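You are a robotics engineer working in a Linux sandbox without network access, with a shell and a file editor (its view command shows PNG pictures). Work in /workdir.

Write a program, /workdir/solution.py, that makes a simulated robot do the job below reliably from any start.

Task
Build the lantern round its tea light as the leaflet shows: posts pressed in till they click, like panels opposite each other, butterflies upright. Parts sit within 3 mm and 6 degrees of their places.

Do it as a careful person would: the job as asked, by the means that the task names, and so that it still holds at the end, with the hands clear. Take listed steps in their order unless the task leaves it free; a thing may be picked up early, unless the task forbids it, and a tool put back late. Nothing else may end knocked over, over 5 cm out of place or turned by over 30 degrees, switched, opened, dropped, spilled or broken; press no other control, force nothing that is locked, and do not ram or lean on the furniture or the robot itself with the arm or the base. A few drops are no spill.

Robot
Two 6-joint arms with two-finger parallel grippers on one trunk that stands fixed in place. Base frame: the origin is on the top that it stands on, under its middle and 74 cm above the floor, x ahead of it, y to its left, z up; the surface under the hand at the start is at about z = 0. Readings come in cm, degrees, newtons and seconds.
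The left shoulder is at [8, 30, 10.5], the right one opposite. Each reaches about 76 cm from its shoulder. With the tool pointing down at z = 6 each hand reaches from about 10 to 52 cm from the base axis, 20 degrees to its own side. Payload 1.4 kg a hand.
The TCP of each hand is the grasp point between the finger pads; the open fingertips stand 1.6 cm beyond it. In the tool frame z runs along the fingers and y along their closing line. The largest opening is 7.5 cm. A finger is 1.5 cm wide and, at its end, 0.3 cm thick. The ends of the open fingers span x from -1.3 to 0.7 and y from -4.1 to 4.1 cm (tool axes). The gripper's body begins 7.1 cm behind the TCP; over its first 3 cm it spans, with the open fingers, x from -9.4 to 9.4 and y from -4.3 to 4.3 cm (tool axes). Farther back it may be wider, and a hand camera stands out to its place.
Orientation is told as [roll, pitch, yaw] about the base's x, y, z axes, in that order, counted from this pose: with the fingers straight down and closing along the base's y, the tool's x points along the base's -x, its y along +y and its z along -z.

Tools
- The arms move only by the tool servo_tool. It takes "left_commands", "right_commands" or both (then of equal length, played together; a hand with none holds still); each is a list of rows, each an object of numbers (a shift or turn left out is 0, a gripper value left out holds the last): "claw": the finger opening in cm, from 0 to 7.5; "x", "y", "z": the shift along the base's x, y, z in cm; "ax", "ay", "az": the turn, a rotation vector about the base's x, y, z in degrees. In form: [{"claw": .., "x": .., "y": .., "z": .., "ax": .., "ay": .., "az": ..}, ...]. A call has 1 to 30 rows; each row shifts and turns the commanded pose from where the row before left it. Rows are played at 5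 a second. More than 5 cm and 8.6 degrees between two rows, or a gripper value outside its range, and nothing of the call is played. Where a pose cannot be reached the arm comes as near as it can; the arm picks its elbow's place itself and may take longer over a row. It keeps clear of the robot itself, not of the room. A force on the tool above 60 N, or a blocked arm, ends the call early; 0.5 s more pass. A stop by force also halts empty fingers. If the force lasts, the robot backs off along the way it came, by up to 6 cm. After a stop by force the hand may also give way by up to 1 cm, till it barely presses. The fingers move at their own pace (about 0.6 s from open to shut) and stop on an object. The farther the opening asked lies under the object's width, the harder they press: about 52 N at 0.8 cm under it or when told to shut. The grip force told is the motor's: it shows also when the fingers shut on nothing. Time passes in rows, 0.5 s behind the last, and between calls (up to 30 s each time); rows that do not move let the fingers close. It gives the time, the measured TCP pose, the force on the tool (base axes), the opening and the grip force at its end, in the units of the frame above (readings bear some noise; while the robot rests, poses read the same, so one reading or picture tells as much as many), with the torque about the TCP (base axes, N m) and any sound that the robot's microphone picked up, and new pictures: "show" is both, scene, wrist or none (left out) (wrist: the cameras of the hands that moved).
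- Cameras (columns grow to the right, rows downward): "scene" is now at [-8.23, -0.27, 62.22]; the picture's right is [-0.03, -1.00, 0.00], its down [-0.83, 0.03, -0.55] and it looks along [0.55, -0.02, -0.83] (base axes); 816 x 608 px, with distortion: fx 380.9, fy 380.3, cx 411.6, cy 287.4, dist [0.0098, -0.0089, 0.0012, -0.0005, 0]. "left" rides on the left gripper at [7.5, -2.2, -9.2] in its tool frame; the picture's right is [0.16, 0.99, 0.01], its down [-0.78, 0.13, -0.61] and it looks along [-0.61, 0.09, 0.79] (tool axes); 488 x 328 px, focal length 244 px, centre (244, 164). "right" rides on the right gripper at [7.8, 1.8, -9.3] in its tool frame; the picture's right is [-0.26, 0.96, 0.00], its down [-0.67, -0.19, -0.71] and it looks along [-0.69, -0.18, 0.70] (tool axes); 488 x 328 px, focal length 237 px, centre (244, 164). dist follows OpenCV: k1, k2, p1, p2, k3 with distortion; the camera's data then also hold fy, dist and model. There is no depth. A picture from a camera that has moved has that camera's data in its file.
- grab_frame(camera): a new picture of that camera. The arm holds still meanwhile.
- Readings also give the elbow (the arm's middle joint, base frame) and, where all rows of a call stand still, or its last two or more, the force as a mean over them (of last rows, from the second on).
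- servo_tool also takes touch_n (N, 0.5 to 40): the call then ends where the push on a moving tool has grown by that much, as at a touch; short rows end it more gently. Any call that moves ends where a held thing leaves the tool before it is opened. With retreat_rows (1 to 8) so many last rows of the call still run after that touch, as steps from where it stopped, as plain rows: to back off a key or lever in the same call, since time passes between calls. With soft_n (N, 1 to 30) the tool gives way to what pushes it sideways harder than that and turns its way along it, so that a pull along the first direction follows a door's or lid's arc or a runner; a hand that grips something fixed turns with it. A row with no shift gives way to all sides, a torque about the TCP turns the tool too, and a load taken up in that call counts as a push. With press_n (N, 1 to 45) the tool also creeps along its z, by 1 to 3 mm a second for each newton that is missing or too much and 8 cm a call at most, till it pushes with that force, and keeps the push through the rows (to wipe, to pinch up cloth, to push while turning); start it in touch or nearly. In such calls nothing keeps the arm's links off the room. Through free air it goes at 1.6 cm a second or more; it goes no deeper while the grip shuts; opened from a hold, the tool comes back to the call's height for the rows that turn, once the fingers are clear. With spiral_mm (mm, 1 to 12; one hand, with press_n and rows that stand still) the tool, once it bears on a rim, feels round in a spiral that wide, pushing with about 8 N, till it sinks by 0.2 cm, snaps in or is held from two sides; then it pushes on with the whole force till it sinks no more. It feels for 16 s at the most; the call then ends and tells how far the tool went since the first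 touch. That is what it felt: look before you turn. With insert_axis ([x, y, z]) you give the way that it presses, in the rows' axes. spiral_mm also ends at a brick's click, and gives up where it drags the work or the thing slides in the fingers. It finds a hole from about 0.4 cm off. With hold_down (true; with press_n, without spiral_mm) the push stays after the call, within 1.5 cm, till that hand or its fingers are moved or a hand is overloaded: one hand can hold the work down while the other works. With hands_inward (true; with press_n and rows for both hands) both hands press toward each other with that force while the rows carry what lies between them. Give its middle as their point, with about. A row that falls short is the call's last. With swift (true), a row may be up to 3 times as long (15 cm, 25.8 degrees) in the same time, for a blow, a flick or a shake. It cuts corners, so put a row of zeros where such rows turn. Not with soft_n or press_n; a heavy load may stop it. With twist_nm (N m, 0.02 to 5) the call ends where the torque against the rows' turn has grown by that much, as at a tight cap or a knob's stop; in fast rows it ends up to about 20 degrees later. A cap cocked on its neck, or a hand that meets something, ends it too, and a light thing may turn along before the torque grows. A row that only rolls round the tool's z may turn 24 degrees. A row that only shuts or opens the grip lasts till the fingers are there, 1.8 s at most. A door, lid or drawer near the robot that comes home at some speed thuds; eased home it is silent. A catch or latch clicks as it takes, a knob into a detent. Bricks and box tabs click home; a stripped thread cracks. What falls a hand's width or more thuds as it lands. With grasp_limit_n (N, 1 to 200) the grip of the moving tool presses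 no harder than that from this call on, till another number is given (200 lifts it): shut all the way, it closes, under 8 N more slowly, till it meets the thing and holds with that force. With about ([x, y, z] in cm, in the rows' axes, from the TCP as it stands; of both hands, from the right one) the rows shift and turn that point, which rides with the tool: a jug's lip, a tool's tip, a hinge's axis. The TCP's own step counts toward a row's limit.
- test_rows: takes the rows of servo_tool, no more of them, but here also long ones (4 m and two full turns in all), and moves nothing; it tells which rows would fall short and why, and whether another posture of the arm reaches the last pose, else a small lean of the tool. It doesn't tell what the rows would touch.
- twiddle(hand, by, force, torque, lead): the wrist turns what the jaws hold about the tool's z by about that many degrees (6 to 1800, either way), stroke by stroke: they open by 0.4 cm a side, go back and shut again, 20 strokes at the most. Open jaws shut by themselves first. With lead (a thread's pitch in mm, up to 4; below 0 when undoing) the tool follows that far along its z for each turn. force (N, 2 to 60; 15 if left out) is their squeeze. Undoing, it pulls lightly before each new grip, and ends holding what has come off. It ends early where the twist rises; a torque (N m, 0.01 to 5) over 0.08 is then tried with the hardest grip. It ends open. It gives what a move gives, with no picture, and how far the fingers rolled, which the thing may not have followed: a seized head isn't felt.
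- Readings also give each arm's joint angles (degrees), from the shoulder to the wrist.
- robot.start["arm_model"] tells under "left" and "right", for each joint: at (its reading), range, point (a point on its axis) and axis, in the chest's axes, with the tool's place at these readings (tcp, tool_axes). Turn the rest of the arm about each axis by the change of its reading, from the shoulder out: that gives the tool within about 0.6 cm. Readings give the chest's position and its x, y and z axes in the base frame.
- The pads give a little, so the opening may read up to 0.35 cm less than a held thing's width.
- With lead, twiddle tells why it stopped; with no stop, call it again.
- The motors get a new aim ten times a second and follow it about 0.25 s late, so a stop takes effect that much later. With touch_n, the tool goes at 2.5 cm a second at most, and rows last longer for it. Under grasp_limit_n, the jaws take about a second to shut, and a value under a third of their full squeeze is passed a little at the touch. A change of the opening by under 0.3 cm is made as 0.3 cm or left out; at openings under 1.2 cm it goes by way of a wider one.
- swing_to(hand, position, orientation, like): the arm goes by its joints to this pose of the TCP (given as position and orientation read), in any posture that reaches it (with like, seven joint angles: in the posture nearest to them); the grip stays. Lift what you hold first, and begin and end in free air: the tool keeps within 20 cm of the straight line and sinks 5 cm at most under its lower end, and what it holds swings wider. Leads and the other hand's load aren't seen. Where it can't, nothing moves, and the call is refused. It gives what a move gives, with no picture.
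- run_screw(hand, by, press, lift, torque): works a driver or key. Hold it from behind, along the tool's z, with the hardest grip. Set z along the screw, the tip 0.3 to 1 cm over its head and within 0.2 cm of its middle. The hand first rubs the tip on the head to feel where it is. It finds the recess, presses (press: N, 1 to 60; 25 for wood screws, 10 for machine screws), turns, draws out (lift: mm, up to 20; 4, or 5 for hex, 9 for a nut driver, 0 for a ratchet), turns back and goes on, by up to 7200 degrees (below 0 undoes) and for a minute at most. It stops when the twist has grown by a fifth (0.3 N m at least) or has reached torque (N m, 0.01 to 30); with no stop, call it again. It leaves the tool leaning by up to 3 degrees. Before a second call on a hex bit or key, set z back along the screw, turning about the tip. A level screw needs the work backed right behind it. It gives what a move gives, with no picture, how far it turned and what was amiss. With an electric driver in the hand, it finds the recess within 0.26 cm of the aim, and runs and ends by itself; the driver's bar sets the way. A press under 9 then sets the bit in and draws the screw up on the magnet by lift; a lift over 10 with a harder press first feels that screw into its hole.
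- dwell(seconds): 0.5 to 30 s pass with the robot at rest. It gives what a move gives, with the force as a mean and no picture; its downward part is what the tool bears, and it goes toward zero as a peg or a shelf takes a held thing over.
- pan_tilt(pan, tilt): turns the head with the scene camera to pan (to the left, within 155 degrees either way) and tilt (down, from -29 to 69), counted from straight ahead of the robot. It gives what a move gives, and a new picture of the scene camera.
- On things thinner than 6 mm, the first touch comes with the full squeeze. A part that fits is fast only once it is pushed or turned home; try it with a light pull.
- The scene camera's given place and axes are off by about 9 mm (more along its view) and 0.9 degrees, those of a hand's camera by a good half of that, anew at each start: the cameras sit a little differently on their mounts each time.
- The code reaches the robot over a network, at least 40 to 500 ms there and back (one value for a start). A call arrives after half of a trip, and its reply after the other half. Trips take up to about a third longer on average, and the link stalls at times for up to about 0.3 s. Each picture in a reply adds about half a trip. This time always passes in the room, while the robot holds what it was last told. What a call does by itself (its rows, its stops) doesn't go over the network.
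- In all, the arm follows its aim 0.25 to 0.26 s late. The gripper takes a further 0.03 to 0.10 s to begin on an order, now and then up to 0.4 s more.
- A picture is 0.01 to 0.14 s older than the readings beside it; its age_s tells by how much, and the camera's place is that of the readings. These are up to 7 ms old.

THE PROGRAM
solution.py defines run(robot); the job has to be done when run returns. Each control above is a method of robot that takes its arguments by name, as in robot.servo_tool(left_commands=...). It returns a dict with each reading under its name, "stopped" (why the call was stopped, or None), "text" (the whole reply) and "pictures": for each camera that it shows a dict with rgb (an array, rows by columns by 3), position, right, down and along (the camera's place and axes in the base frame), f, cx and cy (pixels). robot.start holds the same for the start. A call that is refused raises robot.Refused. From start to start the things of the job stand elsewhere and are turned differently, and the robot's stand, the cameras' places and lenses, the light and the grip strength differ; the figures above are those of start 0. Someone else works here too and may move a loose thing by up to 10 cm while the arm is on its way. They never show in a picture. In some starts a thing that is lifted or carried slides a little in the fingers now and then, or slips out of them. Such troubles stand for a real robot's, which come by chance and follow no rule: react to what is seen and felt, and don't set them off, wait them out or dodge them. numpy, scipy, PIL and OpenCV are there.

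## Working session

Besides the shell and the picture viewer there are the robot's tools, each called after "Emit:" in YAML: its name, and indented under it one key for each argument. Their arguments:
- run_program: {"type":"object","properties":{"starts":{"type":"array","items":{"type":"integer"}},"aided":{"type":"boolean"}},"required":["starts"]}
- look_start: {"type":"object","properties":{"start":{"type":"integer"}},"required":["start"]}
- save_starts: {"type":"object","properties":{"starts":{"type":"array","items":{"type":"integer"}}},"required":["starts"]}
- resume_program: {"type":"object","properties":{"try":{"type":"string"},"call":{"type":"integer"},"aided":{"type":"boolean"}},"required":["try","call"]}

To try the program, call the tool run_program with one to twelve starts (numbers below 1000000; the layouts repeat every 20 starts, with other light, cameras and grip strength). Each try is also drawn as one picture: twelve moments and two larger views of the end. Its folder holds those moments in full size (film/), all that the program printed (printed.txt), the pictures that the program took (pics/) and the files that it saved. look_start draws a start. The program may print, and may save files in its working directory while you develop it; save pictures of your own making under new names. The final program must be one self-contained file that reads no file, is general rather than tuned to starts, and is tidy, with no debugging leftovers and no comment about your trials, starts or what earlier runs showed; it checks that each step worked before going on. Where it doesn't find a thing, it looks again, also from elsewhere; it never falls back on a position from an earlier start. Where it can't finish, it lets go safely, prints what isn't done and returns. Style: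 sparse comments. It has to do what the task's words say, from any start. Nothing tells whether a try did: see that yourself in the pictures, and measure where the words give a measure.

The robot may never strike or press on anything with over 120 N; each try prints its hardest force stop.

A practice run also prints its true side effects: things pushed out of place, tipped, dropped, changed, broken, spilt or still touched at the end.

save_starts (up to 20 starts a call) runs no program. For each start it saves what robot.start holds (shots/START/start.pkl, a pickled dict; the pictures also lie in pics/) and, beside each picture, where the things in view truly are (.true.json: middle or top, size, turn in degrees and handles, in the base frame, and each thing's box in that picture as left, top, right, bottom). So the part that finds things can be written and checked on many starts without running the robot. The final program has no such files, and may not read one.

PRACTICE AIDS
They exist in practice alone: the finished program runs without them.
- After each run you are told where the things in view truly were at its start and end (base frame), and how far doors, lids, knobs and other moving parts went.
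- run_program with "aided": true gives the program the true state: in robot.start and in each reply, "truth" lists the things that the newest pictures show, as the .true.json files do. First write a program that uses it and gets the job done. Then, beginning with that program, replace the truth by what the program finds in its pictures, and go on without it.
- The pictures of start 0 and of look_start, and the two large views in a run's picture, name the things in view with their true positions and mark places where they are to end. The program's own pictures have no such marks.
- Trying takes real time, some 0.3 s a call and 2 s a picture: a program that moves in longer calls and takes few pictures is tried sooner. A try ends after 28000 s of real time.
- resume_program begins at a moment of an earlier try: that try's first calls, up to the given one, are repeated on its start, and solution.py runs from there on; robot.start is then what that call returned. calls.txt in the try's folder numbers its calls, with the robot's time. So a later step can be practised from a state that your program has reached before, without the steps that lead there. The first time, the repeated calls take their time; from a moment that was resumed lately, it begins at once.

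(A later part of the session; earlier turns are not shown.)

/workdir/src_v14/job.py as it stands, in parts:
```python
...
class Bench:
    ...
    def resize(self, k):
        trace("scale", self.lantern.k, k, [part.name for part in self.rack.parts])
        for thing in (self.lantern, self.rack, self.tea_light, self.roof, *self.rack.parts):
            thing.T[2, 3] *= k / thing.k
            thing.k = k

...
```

Emit:
run_program:
  starts: [220,222,223,225,226,227,228,229,230,231,232,233]

```text
start 220: the program ran to its end; ended at 711 s after 406 calls; force stops 0; side effects: none; picture: runs/054_start220/film.png
truly, at the start (base frame, cm): square lantern base middle [24.5, -2.5, 0.9], turned -96.0 degrees; teal butterfly panel middle [24.1, 19.4, 5.1], turned -92.0 degrees; purple flower panel middle [28.1, 19.3, 5.1], turned -92.0 degrees; teal butterfly panel middle [32.1, 19.2, 5.1], turned -92.0 degrees; purple flower panel middle [36.1, 19.0, 5.1], turned -92.0 degrees; white wax tea light middle [24.7, -16.5, 1.8], turned 24.0 degrees; lantern roof middle [31.1, -28.0, 3.7], turned -120.0 degrees; grooved post middle [23.6, 12.6, 5.1], turned 153.0 degrees; grooved post middle [27.6, 12.4, 5.1], turned 121.0 degrees; grooved post middle [31.6, 12.3, 5.1], turned -52.0 degrees; grooved post middle [35.7, 12.2, 5.1], turned -61.0 degrees; roof board middle [28.1, -21.5, 0.5], turned -102.0 degrees; panel rack middle [29.8, 16.9, 1.1], turned -92.0 degrees; lantern leaflet middle [57.0, -8.5, 13.1], turned -94.0 degrees; pink napkin middle [27.9, -54.4, 1.5], its own corners [[23.9, -57.2, 0.0], [19.1, -50.8, 0.0], [25.0, -43.2, 0.0], [38.3, -63.8, 0.0]], 32% lying open
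truly, at the end (base frame, cm): square lantern base middle [24.5, -2.5, 0.9], turned -96.0 degrees; teal butterfly panel middle [24.1, -6.1, 5.5], turned -6.0 degrees; purple flower panel middle [28.1, -2.8, 5.5], turned -96.0 degrees; teal butterfly panel middle [24.8, 1.1, 5.5], turned -6.0 degrees; purple flower panel middle [20.9, -2.1, 5.5], turned -96.0 degrees; lantern roof middle [24.5, -2.6, 12.0], turned -6.0 degrees; grooved post middle [27.7, -6.4, 5.2], turned 174.0 degrees; grooved post middle [28.4, 0.8, 5.2], turned 174.0 degrees; grooved post middle [21.2, 1.5, 5.2], turned -96.0 degrees; grooved post middle [20.5, -5.7, 5.2], turned 175.0 degrees; pink napkin middle [27.9, -54.4, 1.5], its own corners [[23.9, -57.2, 0.0], [19.1, -50.8, 0.0], [25.0, -43.2, 0.0], [38.3, -63.8, 0.0]], 32% lying open; roof board middle [28.1, -21.5, 0.5], turned -102.0 degrees; panel rack middle [29.8, 16.9, 1.1], turned -92.0 degrees
The lantern is built.

start 222: the program ran to its end; ended at 904 s after 442 calls; force stops 0; side effects: none; picture: runs/054_start222/film.png
truly, at the start (base frame, cm): square lantern base middle [28.0, -1.0, 0.9], turned 39.0 degrees; teal butterfly panel middle [27.4, 18.2, 5.0], turned -91.0 degrees; purple flower panel middle [23.5, 18.2, 5.0], turned -91.0 degrees; teal butterfly panel middle [31.0, 18.1, 5.0], turned -91.0 degrees; purple flower panel middle [35.3, 18.0, 5.0], turned -91.0 degrees; white wax tea light middle [25.4, -19.1, 1.7], turned 39.0 degrees; lantern roof middle [37.3, -16.7, 3.3], turned 100.0 degrees; grooved post middle [23.1, 11.5, 5.0], turned -94.0 degrees; grooved post middle [27.1, 11.4, 5.0], turned -59.0 degrees; grooved post middle [31.0, 11.3, 5.0], turned -107.0 degrees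; grooved post middle [35.0, 11.2, 5.0], turned -66.0 degrees; roof board middle [29.5, -22.5, 0.4], turned -87.0 degrees; panel rack middle [29.1, 15.9, 1.0], turned -91.0 degrees; lantern leaflet middle [52.9, 6.1, 12.6], turned -88.0 degrees; pink napkin middle [33.1, -55.3, 1.5], its own corners [[29.3, -58.4, 0.0], [24.0, -52.4, 0.0], [29.2, -44.3, 0.0], [44.2, -63.8, 0.0]], 32% lying open
truly, at the end (base frame, cm): square lantern base middle [28.0, -1.1, 0.9], turned 40.0 degrees; teal butterfly panel middle [25.2, -3.3, 5.4], turned -50.0 degrees; purple flower panel middle [30.3, -3.8, 5.4], turned -141.0 degrees; teal butterfly panel middle [30.8, 1.3, 5.4], turned -50.0 degrees; purple flower panel middle [25.8, 1.7, 5.4], turned -140.0 degrees; white wax tea light middle [28.1, -1.2, 2.1], turned 60.0 degrees; lantern roof middle [28.1, -1.0, 11.7], turned 130.0 degrees; grooved post middle [33.0, -1.6, 5.1], turned -140.0 degrees; grooved post middle [27.5, -6.1, 5.1], turned 40.0 degrees; grooved post middle [23.0, -0.6, 5.1], turned -140.0 degrees; grooved post middle [28.5, 3.9, 5.1], turned -140.0 degrees; pink napkin middle [33.1, -55.3, 1.5], its own corners [[29.3, -58.4, 0.0], [24.0, -52.4, 0.0], [29.2, -44.3, 0.0], [44.2, -63.8, 0.0]], 32% lying open; roof board middle [29.5, -22.5, 0.4], turned -87.0 degrees; panel rack middle [29.2, 15.8, 1.0], turned -91.0 degrees
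The lantern is built.

start 223: the program ran to its end; ended at 805 s after 434 calls; force stops 0; side effects: none; picture: runs/054_start223/film.png
truly, at the start (base frame, cm): square lantern base middle [22.8, -1.1, 0.4], turned 16.0 degrees; teal butterfly panel middle [18.6, 18.3, 4.6], turned -78.0 degrees; purple flower panel middle [22.6, 19.1, 4.6], turned -78.0 degrees; teal butterfly panel middle [26.5, 19.9, 4.6], turned -78.0 degrees; purple flower panel middle [30.5, 20.7, 4.6], turned -78.0 degrees; white wax tea light middle [38.5, -26.0, 1.2], turned 57.0 degrees; lantern roof middle [35.7, -16.4, 3.1], turned 5.0 degrees; grooved post middle [19.8, 11.4, 4.6], turned -148.0 degrees; grooved post middle [23.7, 12.3, 4.6], turned -155.0 degrees; grooved post middle [27.7, 13.1, 4.6], turned 179.0 degrees; grooved post middle [31.7, 13.9, 4.6], turned 11.0 degrees; roof board middle [31.8, -22.4, -0.1], turned -80.0 degrees; panel rack middle [24.8, 17.2, 0.5], turned -78.0 degrees; pink napkin middle [44.2, -53.1, 1.0], its own corners [[41.1, -56.9, -0.5], [34.7, -52.1, -0.5], [38.2, -43.2, -0.5], [56.8, -59.1, -0.5]], 32% lying open; lantern leaflet middle [56.1, -4.5, 12.3], turned -82.0 degrees
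truly, at the end (base frame, cm): square lantern base middle [22.8, -1.2, 0.4], turned 16.0 degrees; teal butterfly panel middle [23.8, -4.7, 5.0], turned -164.0 degrees; purple flower panel middle [26.3, -0.1, 5.0], turned -74.0 degrees; teal butterfly panel middle [21.8, 2.4, 5.0], turned 16.0 degrees; purple flower panel middle [19.3, -2.1, 5.0], turned -74.0 degrees; lantern roof middle [22.9, -1.2, 11.5], turned 16.0 degrees; grooved post middle [27.3, -3.7, 4.7], turned -74.0 degrees; grooved post middle [18.3, 1.4, 4.7], turned -164.0 degrees; grooved post middle [25.3, 3.4, 4.7], turned 105.0 degrees; grooved post middle [20.3, -5.7, 4.7], turned -74.0 degrees; pink napkin middle [44.2, -53.1, 1.0], its own corners [[41.1, -56.9, -0.5], [34.7, -52.1, -0.5], [38.2, -43.2, -0.5], [56.8, -59.1, -0.5]], 32% lying open; roof board middle [31.8, -22.4, -0.1], turned -80.0 degrees; panel rack middle [24.6, 17.2, 0.5], turned -79.0 degrees
The lantern is built.

start 225: the program ran to its end; ended at 1373 s after 803 calls; force stops 0; side effects: none; picture: runs/054_start225/film.png
truly, at the start (base frame, cm): square lantern base middle [20.5, -12.8, 0.3], turned 77.0 degrees; teal butterfly panel middle [22.1, 12.8, 4.4], turned -99.0 degrees; purple flower panel middle [26.1, 12.1, 4.4], turned -99.0 degrees; teal butterfly panel middle [29.8, 11.6, 4.4], turned -99.0 degrees; purple flower panel middle [33.8, 11.0, 4.4], turned -99.0 degrees; white wax tea light middle [14.5, -29.9, 1.3], turned -19.0 degrees; lantern roof middle [26.3, -34.0, 3.2], turned 91.0 degrees; grooved post middle [21.1, 6.2, 4.4], turned 178.0 degrees; grooved post middle [24.9, 5.6, 4.4], turned -12.0 degrees; grooved post middle [28.7, 5.0, 4.4], turned -161.0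 degrees; grooved post middle [32.6, 4.4, 4.4], turned -116.0 degrees; roof board middle [22.1, -29.5, 0.0], turned -97.0 degrees; lantern leaflet middle [51.9, -9.6, 12.6], turned -95.0 degrees; panel rack middle [27.5, 9.7, 0.5], turned -99.0 degrees; pink napkin middle [20.7, -61.1, 1.0], its own corners [[16.5, -63.6, -0.5], [12.2, -56.8, -0.5], [18.7, -49.7, -0.5], [30.3, -71.3, -0.5]], 32% lying open
truly, at the end (base frame, cm): square lantern base middle [20.5, -12.8, 0.3], turned 77.0 degrees; purple flower panel middle [17.1, -12.0, 4.8], turned -103.0 degrees; lantern roof middle [20.6, -12.7, 11.1], turned 167.0 degrees; grooved post middle [16.3, -15.4, 4.5], turned -14.0 degrees; grooved post middle [17.9, -8.6, 4.5], turned 78.0 degrees; roof board middle [22.1, -29.5, 0.0], turned -97.0 degrees; pink napkin middle [20.7, -61.1, 1.0], its own corners [[16.5, -63.6, -0.5], [12.2, -56.8, -0.5], [18.7, -49.7, -0.5], [30.3, -71.3, -0.5]], 32% lying open; panel rack middle [27.1, 10.1, 0.5], turned -96.0 degrees; lantern leaflet middle [52.0, -9.6, 12.6], turned -95.0 degrees
The lantern is built.

start 226: the program ran to its end; ended at 805 s after 461 calls; force stops 0; side effects: none; picture: runs/054_start226/film.png
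truly, at the start (base frame, cm): square lantern base middle [22.6, -3.8, 0.0], turned -51.0 degrees; teal butterfly panel middle [22.8, 16.1, 4.1], turned -103.0 degrees; purple flower panel middle [26.6, 15.2, 4.1], turned -103.0 degrees; teal butterfly panel middle [30.4, 14.3, 4.1], turned -103.0 degrees; purple flower panel middle [34.1, 13.4, 4.1], turned -103.0 degrees; white wax tea light middle [15.8, -15.4, 0.9], turned 29.0 degrees; lantern roof middle [25.7, -18.8, 2.7], turned 25.0 degrees; grooved post middle [21.1, 9.7, 4.1], turned 86.0 degrees; grooved post middle [24.8, 8.8, 4.1], turned 93.0 degrees; grooved post middle [28.6, 7.9, 4.1], turned 140.0 degrees; grooved post middle [32.4, 7.0, 4.1], turned 82.0 degrees; roof board middle [22.7, -18.8, -0.4], turned -87.0 degrees; lantern leaflet middle [48.2, -16.4, 11.8], turned -97.0 degrees; panel rack middle [27.8, 12.7, 0.2], turned -103.0 degrees; pink napkin middle [15.8, -55.1, 0.7], its own corners [[11.4, -57.2, -0.8], [7.7, -50.1, -0.8], [14.7, -43.6, -0.8], [24.6, -66.1, -0.8]], 32% lying open
truly, at the end (base frame, cm): square lantern base middle [22.6, -3.8, 0.0], turned -51.0 degrees; teal butterfly panel middle [20.3, -1.1, 4.5], turned -141.0 degrees; purple flower panel middle [19.8, -6.0, 4.5], turned -51.0 degrees; teal butterfly panel middle [24.7, -6.6, 4.5], turned -141.0 degrees; purple flower panel middle [25.3, -1.6, 4.5], turned -51.0 degrees; lantern roof middle [22.6, -3.8, 10.8], turned 39.0 degrees; grooved post middle [27.5, -4.3, 4.2], turned 129.0 degrees; grooved post middle [22.1, -8.8, 4.2], turned 129.0 degrees; grooved post middle [17.6, -3.3, 4.2], turned 130.0 degrees; grooved post middle [23.1, 1.1, 4.2], turned 39.0 degrees; pink napkin middle [15.8,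 -55.1, 0.7], its own corners [[11.4, -57.2, -0.8], [7.7, -50.1, -0.8], [14.7, -43.6, -0.8], [24.6, -66.1, -0.8]], 32% lying open; roof board middle [22.7, -18.8, -0.4], turned -87.0 degrees; panel rack middle [27.7, 12.7, 0.2], turned -103.0 degrees; lantern leaflet middle [48.2, -16.4, 11.8], turned -97.0 degrees
The lantern is built.

start 227: the program ran to its end; ended at 877 s after 517 calls; force stops 0; side effects: none; picture: runs/054_start227/film.png
truly, at the start (base frame, cm): square lantern base middle [30.5, -13.5, 0.6], turned 11.0 degrees; teal butterfly panel middle [29.1, 10.3, 4.7], turned -114.0 degrees; purple flower panel middle [32.7, 8.7, 4.7], turned -114.0 degrees; teal butterfly panel middle [36.2, 7.1, 4.7], turned -114.0 degrees; purple flower panel middle [39.8, 5.5, 4.7], turned -114.0 degrees; white wax tea light middle [23.4, -27.6, 1.4], turned -126.0 degrees; lantern roof middle [34.0, -30.5, 3.3], turned -141.0 degrees; grooved post middle [26.2, 4.2, 4.7], turned 130.0 degrees; grooved post middle [29.8, 2.6, 4.7], turned -154.0 degrees; grooved post middle [33.3, 1.1, 4.7], turned -83.0 degrees; grooved post middle [36.9, -0.5, 4.7], turned 36.0 degrees; roof board middle [29.0, -29.6, 0.2], turned -99.0 degrees; lantern leaflet middle [58.2, -15.1, 12.1], turned -92.0 degrees; panel rack middle [33.4, 6.0, 0.8], turned -114.0 degrees; pink napkin middle [26.6, -64.2, 1.2], its own corners [[22.4, -66.7, -0.3], [18.0, -60.0, -0.3], [24.4, -52.8, -0.3], [36.3, -74.3, -0.3]], 32% lying open
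truly, at the end (base frame, cm): square lantern base middle [30.6, -13.5, 0.6], turned 12.0 degrees; teal butterfly panel middle [29.8, -10.0, 5.1], turned -168.0 degrees; purple flower panel middle [27.2, -14.3, 5.1], turned -78.0 degrees; lantern roof middle [30.6, -13.6, 11.4], turned -168.0 degrees; grooved post middle [27.9, -17.7, 4.8], turned 102.0 degrees; grooved post middle [33.3, -9.3, 4.8], turned -78.0 degrees; grooved post middle [26.4, -10.8, 4.8], turned 12.0 degrees; roof board middle [29.0, -29.6, 0.2], turned -99.0 degrees; pink napkin middle [26.6, -64.2, 1.2], its own corners [[22.4, -66.7, -0.3], [18.0, -60.0, -0.3], [24.4, -52.8, -0.3], [36.3, -74.3, -0.3]], 32% lying open; panel rack middle [33.5, 5.9, 0.8], turned -114.0 degrees
The lantern is built.

start 228: the program ran to its end; ended at 769 s after 445 calls; force stops 0; side effects: none; picture: runs/054_start228/film.png
truly, at the start (base frame, cm): square lantern base middle [17.4, -9.8, 0.8], turned -177.0 degrees; teal butterfly panel middle [17.0, 13.6, 5.1], turned -103.0 degrees; purple flower panel middle [24.9, 11.7, 5.1], turned -103.0 degrees; teal butterfly panel middle [21.0, 12.6, 5.1], turned -103.0 degrees; purple flower panel middle [28.9, 10.7, 5.1], turned -103.0 degrees; white wax tea light middle [15.3, -32.4, 1.7], turned 102.0 degrees; lantern roof middle [31.1, -30.9, 3.4], turned -90.0 degrees; grooved post middle [15.2, 6.8, 5.1], turned 131.0 degrees; grooved post middle [19.2, 5.9, 5.1], turned 25.0 degrees; grooved post middle [23.1, 4.9, 5.1], turned 97.0 degrees; grooved post middle [27.1, 4.0, 5.1], turned -160.0 degrees; roof board middle [22.0, -27.7, 0.4], turned -92.0 degrees; panel rack middle [22.2, 9.9, 0.9], turned -103.0 degrees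; lantern leaflet middle [44.4, 0.3, 12.7], turned -90.0 degrees; pink napkin middle [23.3, -61.3, 1.4], its own corners [[19.5, -64.3, -0.1], [14.3, -58.2, -0.1], [19.8, -50.2, -0.1], [34.2, -70.2, -0.1]], 32% lying open
truly, at the end (base frame, cm): square lantern base middle [17.4, -9.7, 0.8], turned -177.0 degrees; teal butterfly panel middle [13.7, -9.9, 5.4], turned -87.0 degrees; lantern roof middle [17.5, -9.7, 12.0], turned 3.0 degrees; grooved post middle [13.6, -6.2, 5.1], turned 93.0 degrees; grooved post middle [14.0, -13.6, 5.1], turned -177.0 degrees; pink napkin middle [23.3, -61.3, 1.4], its own corners [[19.5, -64.3, -0.1], [14.3, -58.2, -0.1], [19.8, -50.2, -0.1], [34.2, -70.2, -0.1]], 32% lying open; roof board middle [22.0, -27.7, 0.4], turned -92.0 degrees; panel rack middle [22.2, 9.9, 0.9], turned -103.0 degrees
The lantern is built.

start 229: the program ran to its end; ended at 959 s after 574 calls; force stops 0; side effects: none; picture: runs/054_start229/film.png
truly, at the start (base frame, cm): square lantern base middle [26.3, -6.1, 0.4], turned -13.0 degrees; teal butterfly panel middle [27.8, 15.9, 4.8], turned -107.0 degrees; purple flower panel middle [31.8, 14.7, 4.8], turned -107.0 degrees; teal butterfly panel middle [35.9, 13.5, 4.8], turned -107.0 degrees; purple flower panel middle [39.9, 12.3, 4.8], turned -107.0 degrees; white wax tea light middle [27.1, -25.8, 1.4], turned 37.0 degrees; lantern roof middle [35.6, -21.8, 3.4], turned -171.0 degrees; grooved post middle [25.5, 9.1, 4.8], turned 19.0 degrees; grooved post middle [29.5, 7.9, 4.8], turned 106.0 degrees; grooved post middle [33.6, 6.7, 4.8], turned -149.0 degrees; grooved post middle [37.6, 5.5, 4.8], turned -152.0 degrees; roof board middle [30.0, -22.5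, 0.0], turned -91.0 degrees; panel rack middle [32.9, 11.9, 0.5], turned -107.0 degrees; lantern leaflet middle [55.1, 4.9, 11.9], turned -89.0 degrees; pink napkin middle [30.0, -57.4, 0.9], its own corners [[26.0, -60.2, -0.6], [21.2, -53.7, -0.6], [27.2, -46.1, -0.6], [40.3, -66.9, -0.6]], 32% lying open
truly, at the end (base frame, cm): square lantern base middle [26.3, -6.1, 0.4], turned -13.0 degrees; teal butterfly panel middle [25.4, -9.8, 5.2], turned 167.0 degrees; purple flower panel middle [29.9, -6.9, 5.2], turned -103.0 degrees; teal butterfly panel middle [27.1, -2.5, 5.2], turned -13.0 degrees; purple flower panel middle [22.5, -5.2, 5.2], turned -103.0 degrees; lantern roof middle [26.3, -6.2, 12.0], turned -103.0 degrees; grooved post middle [29.1, -10.7, 4.9], turned 77.0 degrees; grooved post middle [30.8, -3.3, 4.9], turned 167.0 degrees; grooved post middle [23.4, -1.6, 4.9], turned 167.0 degrees; grooved post middle [21.7, -9.0, 4.9], turned 168.0 degrees; pink napkin middle [30.0, -57.4, 0.9], its own corners [[26.0, -60.2, -0.6], [21.2, -53.7, -0.6], [27.2, -46.1, -0.6], [40.3, -66.9, -0.6]], 32% lying open; roof board middle [30.0, -22.5, 0.0], turned -91.0 degrees; panel rack middle [32.9, 11.9, 0.5], turned -107.0 degrees
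The lantern is built.

start 230: the program ran to its end; ended at 877 s after 504 calls; force stops 0; side effects: none; picture: runs/054_start230/film.png
truly, at the start (base frame, cm): square lantern base middle [29.3, 1.1, 0.4], turned 151.0 degrees; teal butterfly panel middle [26.0, 23.6, 4.5], turned -101.0 degrees; purple flower panel middle [29.8, 22.9, 4.5], turned -101.0 degrees; teal butterfly panel middle [33.6, 22.2, 4.5], turned -101.0 degrees; purple flower panel middle [37.4, 21.4, 4.5], turned -101.0 degrees; white wax tea light middle [20.4, -18.6, 1.2], turned 54.0 degrees; lantern roof middle [34.2, -23.1, 2.9], turned -94.0 degrees; grooved post middle [24.5, 17.1, 4.5], turned 160.0 degrees; grooved post middle [28.3, 16.4, 4.5], turned -48.0 degrees; grooved post middle [32.2, 15.6, 4.5], turned 44.0 degrees; grooved post middle [36.0, 14.9, 4.5], turned 88.0 degrees; panel rack middle [31.1, 20.4, 0.5], turned -101.0 degrees; roof board middle [28.0, -18.6, 0.0], turned -90.0 degrees; pink napkin middle [26.6, -49.9, 1.0], its own corners [[22.5, -52.5, -0.5], [18.0, -45.9, -0.5], [24.2, -38.6, -0.5], [36.6, -59.7, -0.5]], 32% lying open; lantern leaflet middle [53.4, 2.2, 11.8], turned -87.0 degrees
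truly, at the end (base frame, cm): square lantern base middle [29.4, 1.0, 0.4], turned 151.0 degrees; teal butterfly panel middle [32.4, -0.7, 4.8], turned -119.0 degrees; purple flower panel middle [27.6, -2.0, 4.8], turned -29.0 degrees; teal butterfly panel middle [26.3, 2.8, 4.8], turned -119.0 degrees; purple flower panel middle [31.1, 4.1, 4.8], turned -29.0 degrees; lantern roof middle [29.4, 1.1, 11.1], turned -29.0 degrees; grooved post middle [30.7, -3.7, 4.5], turned 152.0 degrees; grooved post middle [28.0, 5.8, 4.5], turned 61.0 degrees; grooved post middle [24.6, -0.3, 4.5], turned 62.0 degrees; grooved post middle [34.2, 2.4, 4.5], turned 61.0 degrees; pink napkin middle [26.6, -49.9, 1.0], its own corners [[22.5, -52.5, -0.5], [18.0, -45.9, -0.5], [24.2, -38.6, -0.5], [36.6, -59.7, -0.5]], 32% lying open; panel rack middle [31.1, 20.4, 0.5], turned -101.0 degrees; roof board middle [28.0, -18.6, 0.0], turned -90.0 degrees
The lantern is built.

start 231: the program ran to its end; ended at 991 s after 509 calls; force stops 0; side effects: none; picture: runs/054_start231/film.png
truly, at the start (base frame, cm): square lantern base middle [29.4, -3.9, 0.9], turned -25.0 degrees; teal butterfly panel middle [12.6, 14.7, 5.2], turned -80.0 degrees; purple flower panel middle [16.6, 15.4, 5.2], turned -80.0 degrees; teal butterfly panel middle [20.7, 16.1, 5.2], turned -80.0 degrees; purple flower panel middle [24.7, 16.8, 5.2], turned -80.0 degrees; white wax tea light middle [22.4, -32.1, 1.7], turned 43.0 degrees; lantern roof middle [32.9, -26.4, 3.7], turned -142.0 degrees; grooved post middle [13.6, 7.7, 5.2], turned -31.0 degrees; grooved post middle [17.6, 8.4, 5.2], turned 176.0 degrees; grooved post middle [21.7, 9.1, 5.2], turned 139.0 degrees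; grooved post middle [25.7, 9.8, 5.2], turned -84.0 degrees; roof board middle [27.2, -25.2, 0.5], turned -67.0 degrees; pink napkin middle [35.1, -54.6, 1.5], its own corners [[32.0, -58.3, 0.0], [25.7, -53.4, 0.0], [29.4, -44.5, 0.0], [47.6, -61.0, 0.0]], 32% lying open; panel rack middle [18.8, 13.4, 1.1], turned -80.0 degrees; lantern leaflet middle [48.6, 0.1, 12.8], turned -69.0 degrees
truly, at the end (base frame, cm): square lantern base middle [29.4, -3.9, 0.9], turned -25.0 degrees; teal butterfly panel middle [32.7, -5.5, 5.6], turned -115.0 degrees; purple flower panel middle [27.8, -7.2, 5.6], turned -25.0 degrees; teal butterfly panel middle [26.0, -2.2, 5.6], turned -115.0 degrees; purple flower panel middle [31.0, -0.5, 5.6], turned -25.0 degrees; lantern roof middle [29.5, -3.9, 12.2], turned -115.0 degrees; grooved post middle [34.3, -2.1, 5.3], turned -25.0 degrees; grooved post middle [31.1, -8.8, 5.3], turned 155.0 degrees; grooved post middle [27.6, 1.1, 5.3], turned 155.0 degrees; grooved post middle [24.4, -5.6, 5.3], turned -115.0 degrees; pink napkin middle [35.1, -54.6, 1.5], its own corners [[32.0, -58.3, 0.0], [25.7, -53.4, 0.0], [29.4, -44.5, 0.0], [47.6, -61.0, 0.0]], 32% lying open; roof board middle [27.2, -25.2, 0.5], turned -67.0 degrees; panel rack middle [18.5, 13.1, 1.1], turned -81.0 degrees
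The lantern is built.

start 232: the program ran to its end; ended at 897 s after 453 calls; force stops 0; side effects: none; picture: runs/054_start232/film.png
truly, at the start (base frame, cm): square lantern base middle [27.0, -9.3, 0.6], turned 72.0 degrees; teal butterfly panel middle [24.5, 10.4, 4.9], turned -95.0 degrees; purple flower panel middle [28.5, 10.0, 4.9], turned -95.0 degrees; teal butterfly panel middle [32.6, 9.7, 4.9], turned -95.0 degrees; purple flower panel middle [36.7, 9.3, 4.9], turned -95.0 degrees; white wax tea light middle [27.7, -22.5, 1.6], turned 101.0 degrees; lantern roof middle [38.4, -30.1, 3.6], turned 89.0 degrees; grooved post middle [23.6, 3.5, 4.9], turned -116.0 degrees; grooved post middle [27.7, 3.1, 4.9], turned -30.0 degrees; grooved post middle [31.8, 2.7, 4.9], turned 71.0 degrees; grooved post middle [35.8, 2.3, 4.9], turned 22.0 degrees; roof board middle [33.7, -25.3, 0.3], turned -76.0 degrees; panel rack middle [30.1, 7.6, 0.8], turned -95.0 degrees; lantern leaflet middle [57.7, -5.7, 12.2], turned -72.0 degrees; pink napkin middle [40.2, -60.7, 1.2], its own corners [[36.7, -64.1, -0.3], [30.9, -58.6, -0.3], [35.3, -50.1, -0.3], [52.0, -68.1, -0.3]], 32% lying open
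truly, at the end (base frame, cm): square lantern base middle [27.0, -9.2, 0.6], turned 72.0 degrees; teal butterfly panel middle [23.5, -8.1, 5.3], turned -108.0 degrees; purple flower panel middle [28.1, -5.7, 5.3], turned 162.0 degrees; lantern roof middle [27.0, -9.2, 11.9], turned 162.0 degrees; grooved post middle [24.7, -4.6, 5.0], turned -18.0 degrees; grooved post middle [22.4, -11.6, 5.0], turned 161.0 degrees; roof board middle [33.7, -25.3, 0.3], turned -76.0 degrees; pink napkin middle [40.2, -60.7, 1.2], its own corners [[36.7, -64.1, -0.3], [30.9, -58.6, -0.3], [35.3, -50.1, -0.3], [52.0, -68.1, -0.3]], 32% lying open; panel rack middle [30.1, 7.6, 0.8], turned -95.0 degrees
The lantern is built.

start 233: the program ran to its end; ended at 1053 s after 535 calls; force stops 0; side effects: none; picture: runs/054_start233/film.png
truly, at the start (base frame, cm): square lantern base middle [27.4, -2.8, 0.6], turned -76.0 degrees; teal butterfly panel middle [21.2, 21.4, 4.7], turned -67.0 degrees; purple flower panel middle [24.8, 22.9, 4.7], turned -67.0 degrees; teal butterfly panel middle [28.5, 24.4, 4.7], turned -67.0 degrees; purple flower panel middle [32.1, 25.9, 4.7], turned -67.0 degrees; white wax tea light middle [33.3, -20.4, 1.5], turned -48.0 degrees; lantern roof middle [43.1, -14.7, 3.4], turned 4.0 degrees; grooved post middle [23.6, 15.1, 4.7], turned -42.0 degrees; grooved post middle [27.2, 16.6, 4.7], turned 46.0 degrees; grooved post middle [30.8, 18.1, 4.7], turned -136.0 degrees; grooved post middle [34.5, 19.6, 4.7], turned 55.0 degrees; roof board middle [36.9, -16.8, 0.2], turned -78.0 degrees; panel rack middle [27.3, 21.5, 0.7], turned -67.0 degrees; pink napkin middle [44.9, -47.8, 1.2], its own corners [[41.8, -51.6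, -0.3], [35.4, -46.7, -0.3], [39.0, -37.8, -0.3], [57.4, -54.1, -0.3]], 32% lying open; lantern leaflet middle [58.9, 0.4, 12.3], turned -77.0 degrees
truly, at the end (base frame, cm): square lantern base middle [27.4, -2.8, 0.6], turned -76.0 degrees; teal butterfly panel middle [28.2, -6.3, 5.1], turned 14.0 degrees; purple flower panel middle [30.8, -2.0, 5.1], turned -76.0 degrees; teal butterfly panel middle [26.5, 0.6, 5.1], turned 14.0 degrees; purple flower panel middle [23.9, -3.7, 5.1], turned -76.0 degrees; lantern roof middle [27.3, -2.8, 11.4], turned 14.0 degrees; grooved post middle [31.7, -5.5, 4.8], turned 14.0 degrees; grooved post middle [24.8, -7.1, 4.8], turned 104.0 degrees; grooved post middle [23.1, -0.2, 4.8], turned -166.0 degrees; grooved post middle [30.0, 1.4, 4.8], turned -76.0 degrees; pink napkin middle [44.9, -47.8, 1.2], its own corners [[41.8, -51.6, -0.3], [35.4, -46.7, -0.3], [39.0, -37.8, -0.3], [57.4, -54.1, -0.3]], 32% lying open; panel rack middle [27.3, 21.5, 0.7], turned -67.0 degrees; roof board middle [36.9, -16.8, 0.2], turned -78.0 degrees
The lantern is built.
```

```bash
cd /workdir && cat chk.py && cat mont1.py && python3 chk.py 054; cmp solution.py final_v14.py && echo same
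```

```text
import sys,glob,json,cv2,numpy as np,os
tiles=[]
for d in sorted(glob.glob(f'runs/{sys.argv[1]}_*')):
    F=sorted(glob.glob(d+'/pics/*.png'),key=lambda f:int(os.path.basename(f).split('_')[0]))
    if len(F)<20: continue
    W=[f for f in F if 'scene' not in f]
    print(d[5:],len(W),'wrist; scene at',[os.path.basename(f)[:3] for f in F if 'scene' in f])
    z=[json.load(open(f[:-3]+'json'))['position'][2] for f in W]
    i=max(range(len(W)-16,len(W)),key=lambda i:z[i]+0.05*i)
    im=cv2.resize(cv2.imread(W[i]),(440,296));cv2.putText(im,d[-3:]+' '+os.path.basename(W[i])[:3],(5,290),0,0.7,(0,255,255),2);tiles.append(im)
while len(tiles)%3: tiles.append(tiles[0]*0)
cv2.imwrite('v/a.png',np.vstack([np.hstack(tiles[i:i+3]) for i in range(0,len(tiles),3)]))
import sys,glob,cv2,numpy as np
out,run=sys.argv[1:3];ims=[]
for n in sys.argv[3:]:
    f=sorted(glob.glob(f'runs/{run}/pics/{n}_*.png'))[0]
    im=cv2.resize(cv2.imread(f),(640,430));cv2.putText(im,n,(5,25),0,0.9,(0,255,255),2);ims.append(im)
while len(ims)%2: ims.append(ims[0]*0)
cv2.imwrite(f'v/{out}.png',np.vstack([np.hstack(ims[i:i+2]) for i in range(0,len(ims),2)]))
054_start220 101 wrist; scene at ['000', '001', '004', '005', '006', '007', '023', '419', '439', '445', '448']
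054_start222 109 wrist; scene at ['000', '001', '004', '005', '006', '007', '024', '441', '458', '469', '476', '481', '484']
054_start223 112 wrist; scene at ['000', '001', '004', '005', '006', '007', '023', '425', '442', '462', '467', '471', '474']
054_start225 169 wrist; scene at ['000', '001', '004', '005', '006', '007', '023', '043', '226', '229', '243', '246', '247', '352', '355', '359', '363', '364', '375', '431', '434', '437', '440', '441', '519', '824']
054_start226 115 wrist; scene at ['000', '001', '004', '005', '006', '007', '023', '461']
054_start227 111 wrist; scene at ['000', '001', '004', '005', '006', '007', '023', '534', '551', '557', '560']
054_start228 107 wrist; scene at ['000', '001', '004', '005', '006', '007', '023', '464']
054_start229 117 wrist; scene at ['000', '001', '004', '005', '006', '007', '023', '590', '609', '617', '620']
054_start230 110 wrist; scene at ['000', '001', '004', '005', '006', '007', '023', '516', '535', '545', '548']
054_start231 117 wrist; scene at ['000', '001', '004', '005', '006', '007', '024', '520', '545', '549', '553', '556', '559']
054_start232 104 wrist; scene at ['000', '001', '004', '005', '006', '007', '024', '467']
054_start233 109 wrist; scene at ['000', '001', '004', '005', '006', '007', '024', '555', '580', '583']
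same
```

View /workdir/runs/054_start225/film.png

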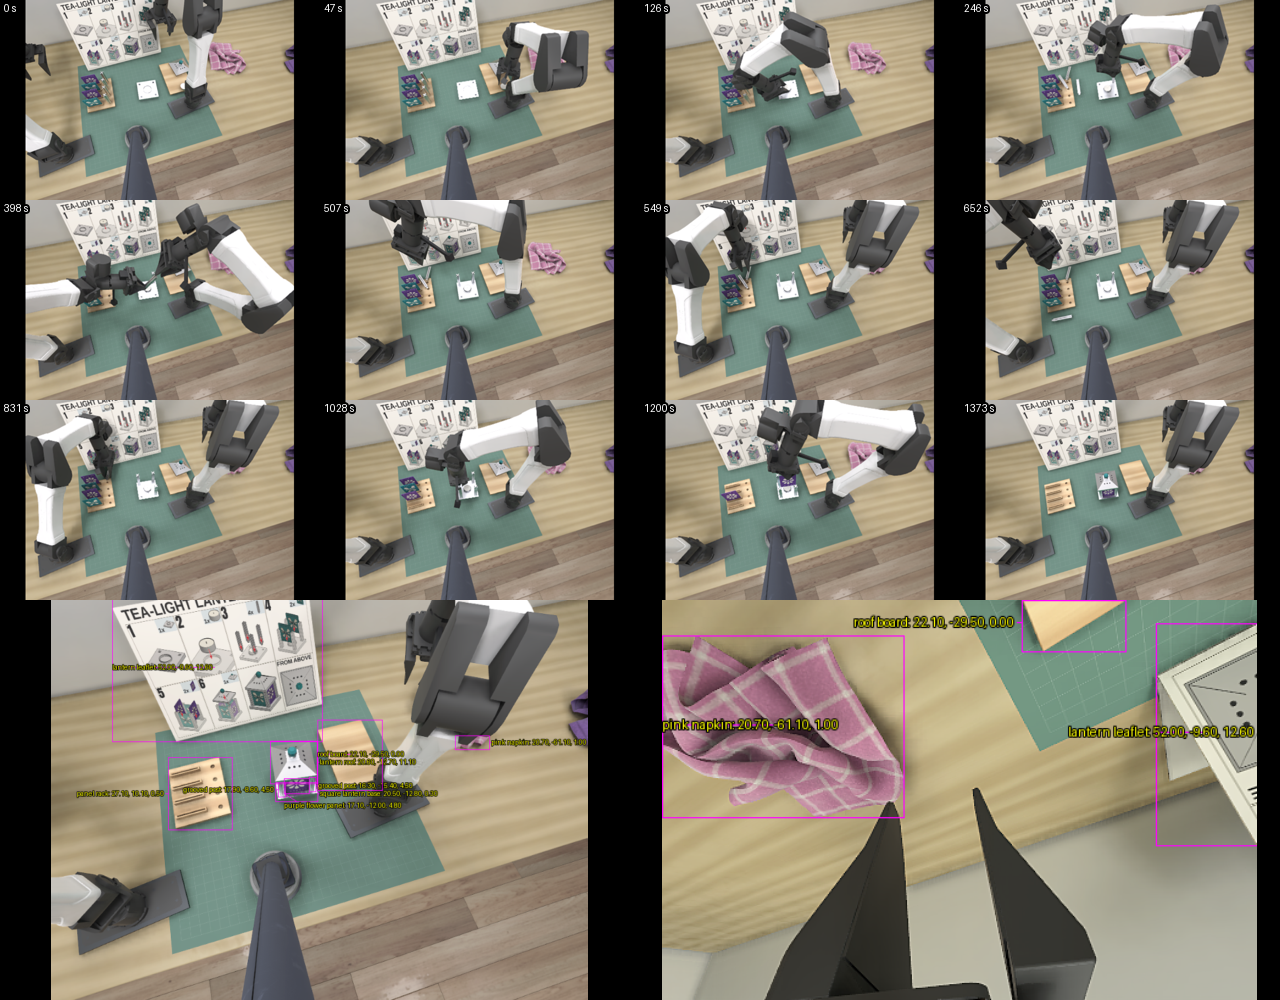

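```bash
cd /workdir && ls runs/054_start225/pics/*.png | xargs -n1 basename | sed 's/.png//' | tr '\n' ' '; echo; sed -n 1,3p runs/054_start225/calls.txt | cut -c1-300; ls runs/054_start225/film
```

```text
000_left 000_right 000_scene 001_scene 002_left 003_right 004_scene 005_scene 006_scene 007_scene 013_right 016_right 019_right 022_right 023_scene 025_right 028_right 031_right 043_scene 047_right 051_right 054_right 065_right 067_right 073_right 077_right 081_right 090_right 094_right 100_right 103_right 118_right 131_right 136_right 138_right 144_right 147_right 149_right 152_right 163_right 173_right 176_right 186_right 188_right 191_right 198_right 203_right 205_right 207_right 220_right 223_right 225_right 226_scene 228_right 229_scene 233_left 236_left 238_left 240_left 242_left 243_scene 245_left 246_scene 247_scene 249_left 251_left 253_left 255_left 259_left 266_left 275_right 277_right 282_right 291_right 293_right 302_right 310_right 326_right 329_right 334_right 336_right 348_right 351_right 352_scene 354_right 355_scene 358_left 359_scene 362_left 363_scene 364_scene 366_left 368_left 370_left 372_left 375_scene 377_left 379_left 381_left 383_left 389_left 398_left 407_left 430_left 431_scene 433_left 434_scene 436_left 437_scene 439_left 440_scene 441_scene 443_left 445_left 447_left 449_left 452_left 463_right 465_right 469_right 479_right 481_right 485_right 492_right 495_right 505_right 507_right 518_right 519_scene 523_left 525_left 527_left 529_left 531_left 535_left 551_right 553_right 558_right 567_right 569_right 575_right 578_right 588_right 590_right 602_right 605_right 607_right 615_right 622_right 624_right 626_right 631_right 633_right 643_right 646_right 648_right 651_right 665_right 668_right 670_right 679_right 681_right 683_right 692_right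 695_right 697_right 701_right 723_right 725_right 728_right 744_right 747_right 750_right 766_right 769_right 771_right 780_right 783_right 785_right 788_right 799_right 801_right 803_right 812_right 814_right 823_right 824_scene 827_right 829_right 832_right 836_right 838_right 846_right 848_right 853_right 
1 0.1 s grab_frame
2 0.3 s grab_frame
3 0.4 s grab_frame
00_0s.png
01_47s.png
02_126s.png
03_246s.png
04_398s.png
05_507s.png
06_549s.png
07_652s.png
08_831s.png
09_1028s.png
10_1200s.png
11_1373s.png
```

View /workdir/v/a.png

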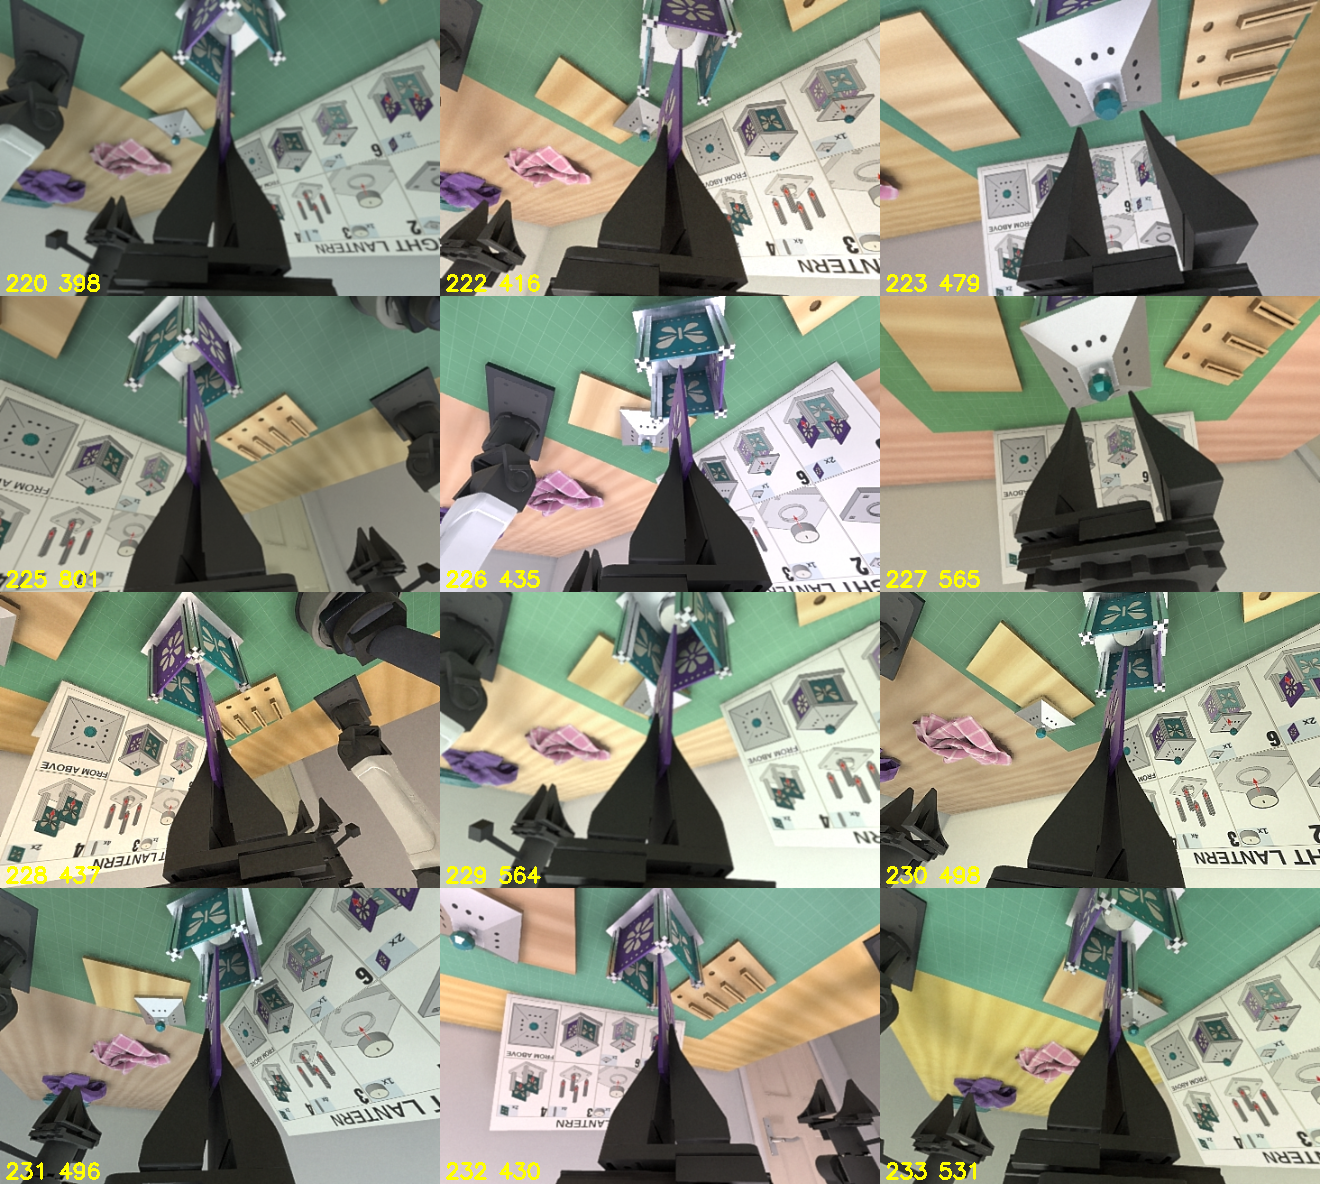

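```bash
cd /workdir && python3 mont1.py b 054_start225 090 094 100 103 118 131 136 138; sed -n 78,140p runs/054_start225/calls.txt | cut -c1-160
```

```text
78 131.2 s servo_tool
79 132.6 s servo_tool
80 133.9 s servo_tool
81 134.7 s servo_tool
82 136.1 s servo_tool
83 137.4 s servo_tool
84 138.3 s servo_tool
85 140.2 s servo_tool
86 141.8 s servo_tool
87 143.4 s servo_tool
88 145.1 s servo_tool
89 146.9 s servo_tool
90 148.6 s servo_tool
91 150.4 s servo_tool
92 152.2 s servo_tool
93 153.7 s servo_tool
94 155.5 s servo_tool
95 157.0 s servo_tool
96 158.2 s servo_tool
97 158.9 s servo_tool
98 160.9 s servo_tool
99 162.3 s servo_tool
100 163.6 s servo_tool
101 165.2 s servo_tool
102 166.8 s servo_tool
103 168.3 s servo_tool
104 169.7 s servo_tool
105 171.1 s servo_tool
106 172.4 s servo_tool
107 173.8 s servo_tool
108 174.6 s servo_tool
109 175.9 s servo_tool
110 177.5 s servo_tool
111 178.8 s servo_tool
112 179.6 s servo_tool
113 181.6 s servo_tool
114 182.4 s servo_tool
115 183.9 s servo_tool
116 185.1 s servo_tool
117 187.0 s servo_tool
118 188.6 s servo_tool
119 189.3 s servo_tool
120 190.2 s swing_to
121 192.6 s servo_tool
122 193.3 s servo_tool
123 196.4 s servo_tool
124 197.2 s servo_tool
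125 201.1 s servo_tool
126 201.8 s servo_tool
127 203.3 s servo_tool
128 204.6 s servo_tool
129 206.0 s servo_tool
130 207.3 s servo_tool
131 208.7 s servo_tool
132 210.1 s servo_tool
133 211.4 s servo_tool
134 212.8 s servo_tool
135 217.1 s servo_tool
136 217.9 s servo_tool
137 219.3 s servo_tool
138 220.7 s servo_tool
139 222.0 s servo_tool
140 223.4 s servo_tool
```

View /workdir/v/b.png

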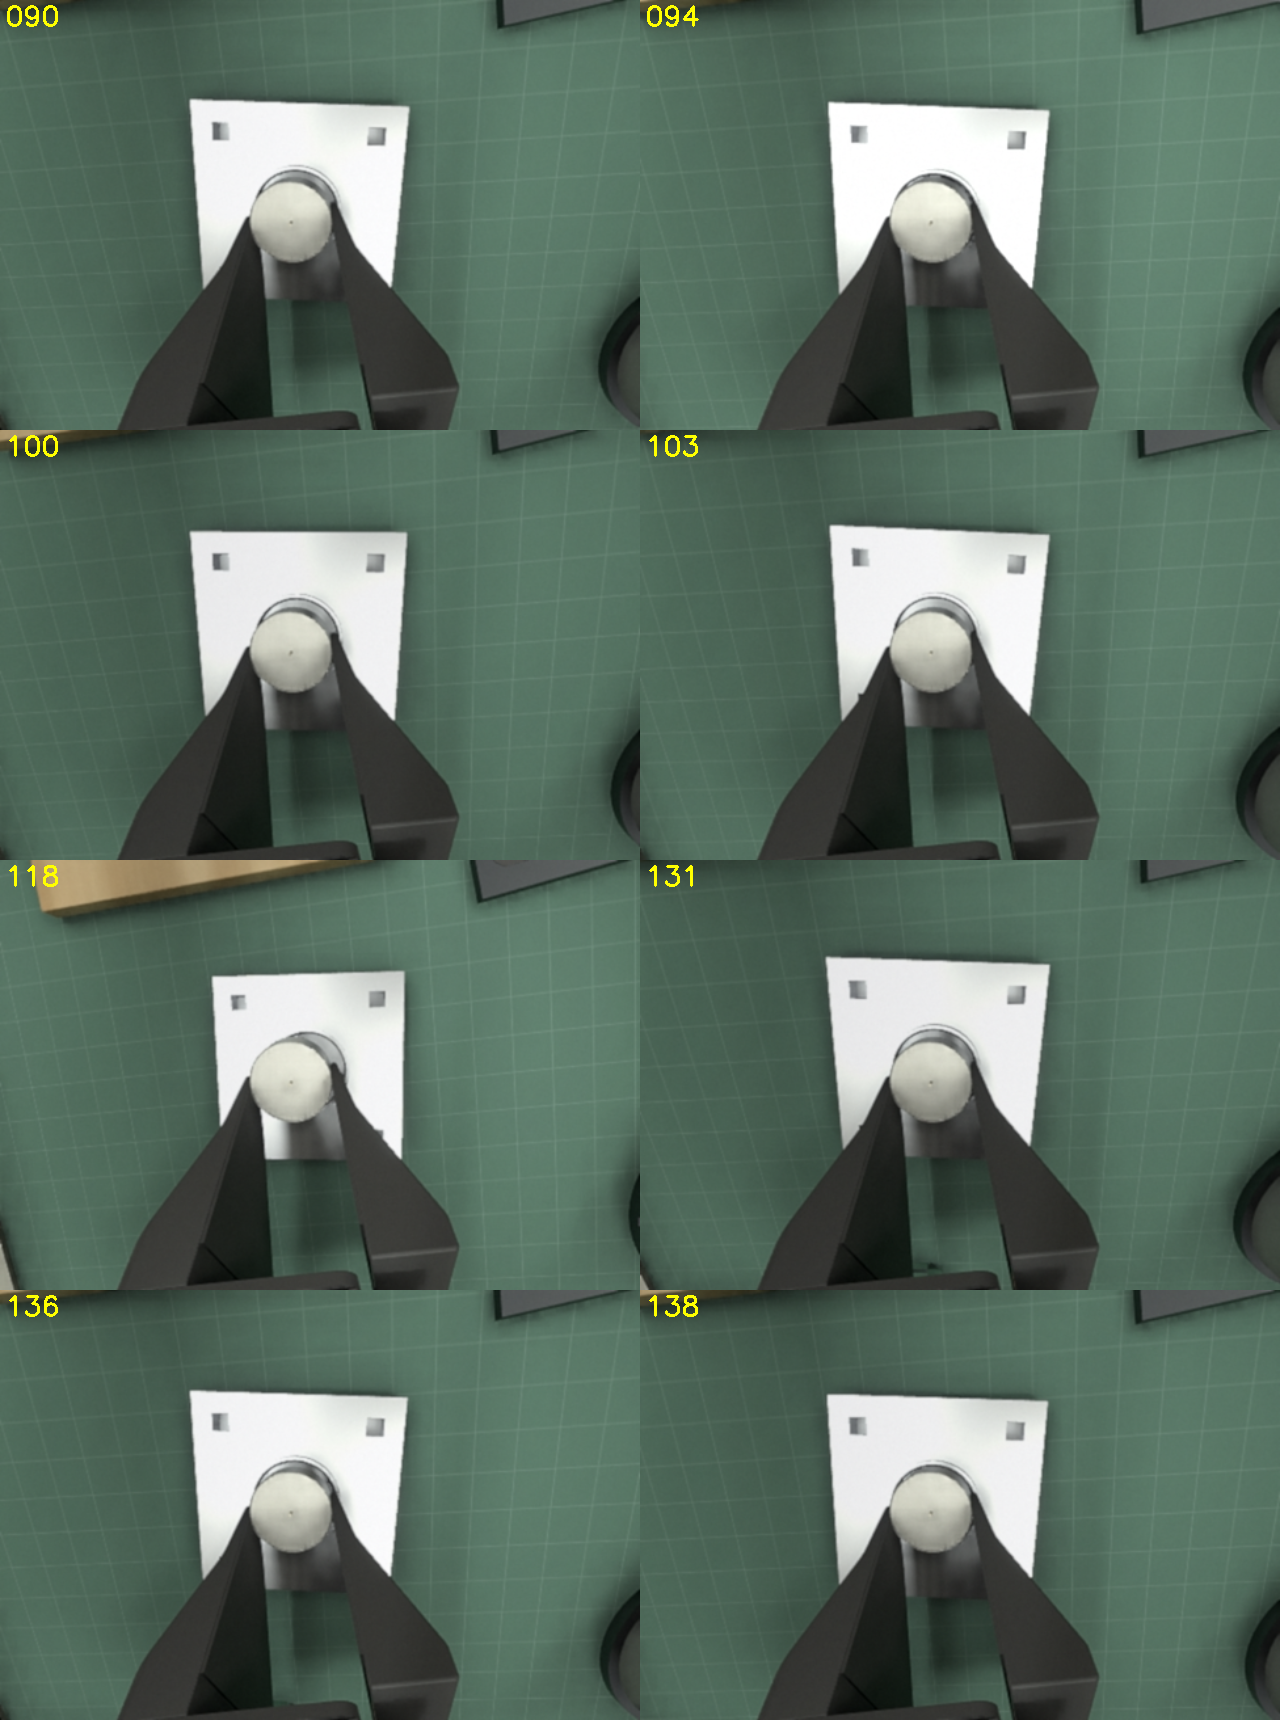

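```bash
cd /workdir && python3 - <<'E'
import cv2,numpy as np
d='runs/054_start225/film/'
ims=[cv2.imread(d+f) for f in ('01_47s.png','02_126s.png','03_246s.png')]+[cv2.imread('runs/054_start225/pics/043_scene.png')]
print([i.shape for i in ims])
ims=[cv2.resize(i[100:420,130:620],None,fx=1.6,fy=1.6) for i in ims]
cv2.imwrite('v/b.png',np.vstack([np.hstack(ims[:2]),np.hstack(ims[2:])]))
E
python3 mont1.py c 054_start225 047 054 065 067 073 077 149 152
```

```text
[(400, 640, 3), (400, 640, 3), (400, 640, 3), (608, 816, 3)]Traceback (most recent call last):
  File "<stdin>", line 6, in <module>
    return _nx.concatenate(arrs, 1, dtype=dtype, casting=casting)
           ~~~~~~~~~~~~~~~^^^^^^^^^^^^^^^^^^^^^^^^^^^^^^^^^^^^^^^
ValueError: all the input array dimensions except for the concatenation axis must match exactly, but along dimension 0, the array at index 0 has size 480 and the array at index 1 has size 512
```

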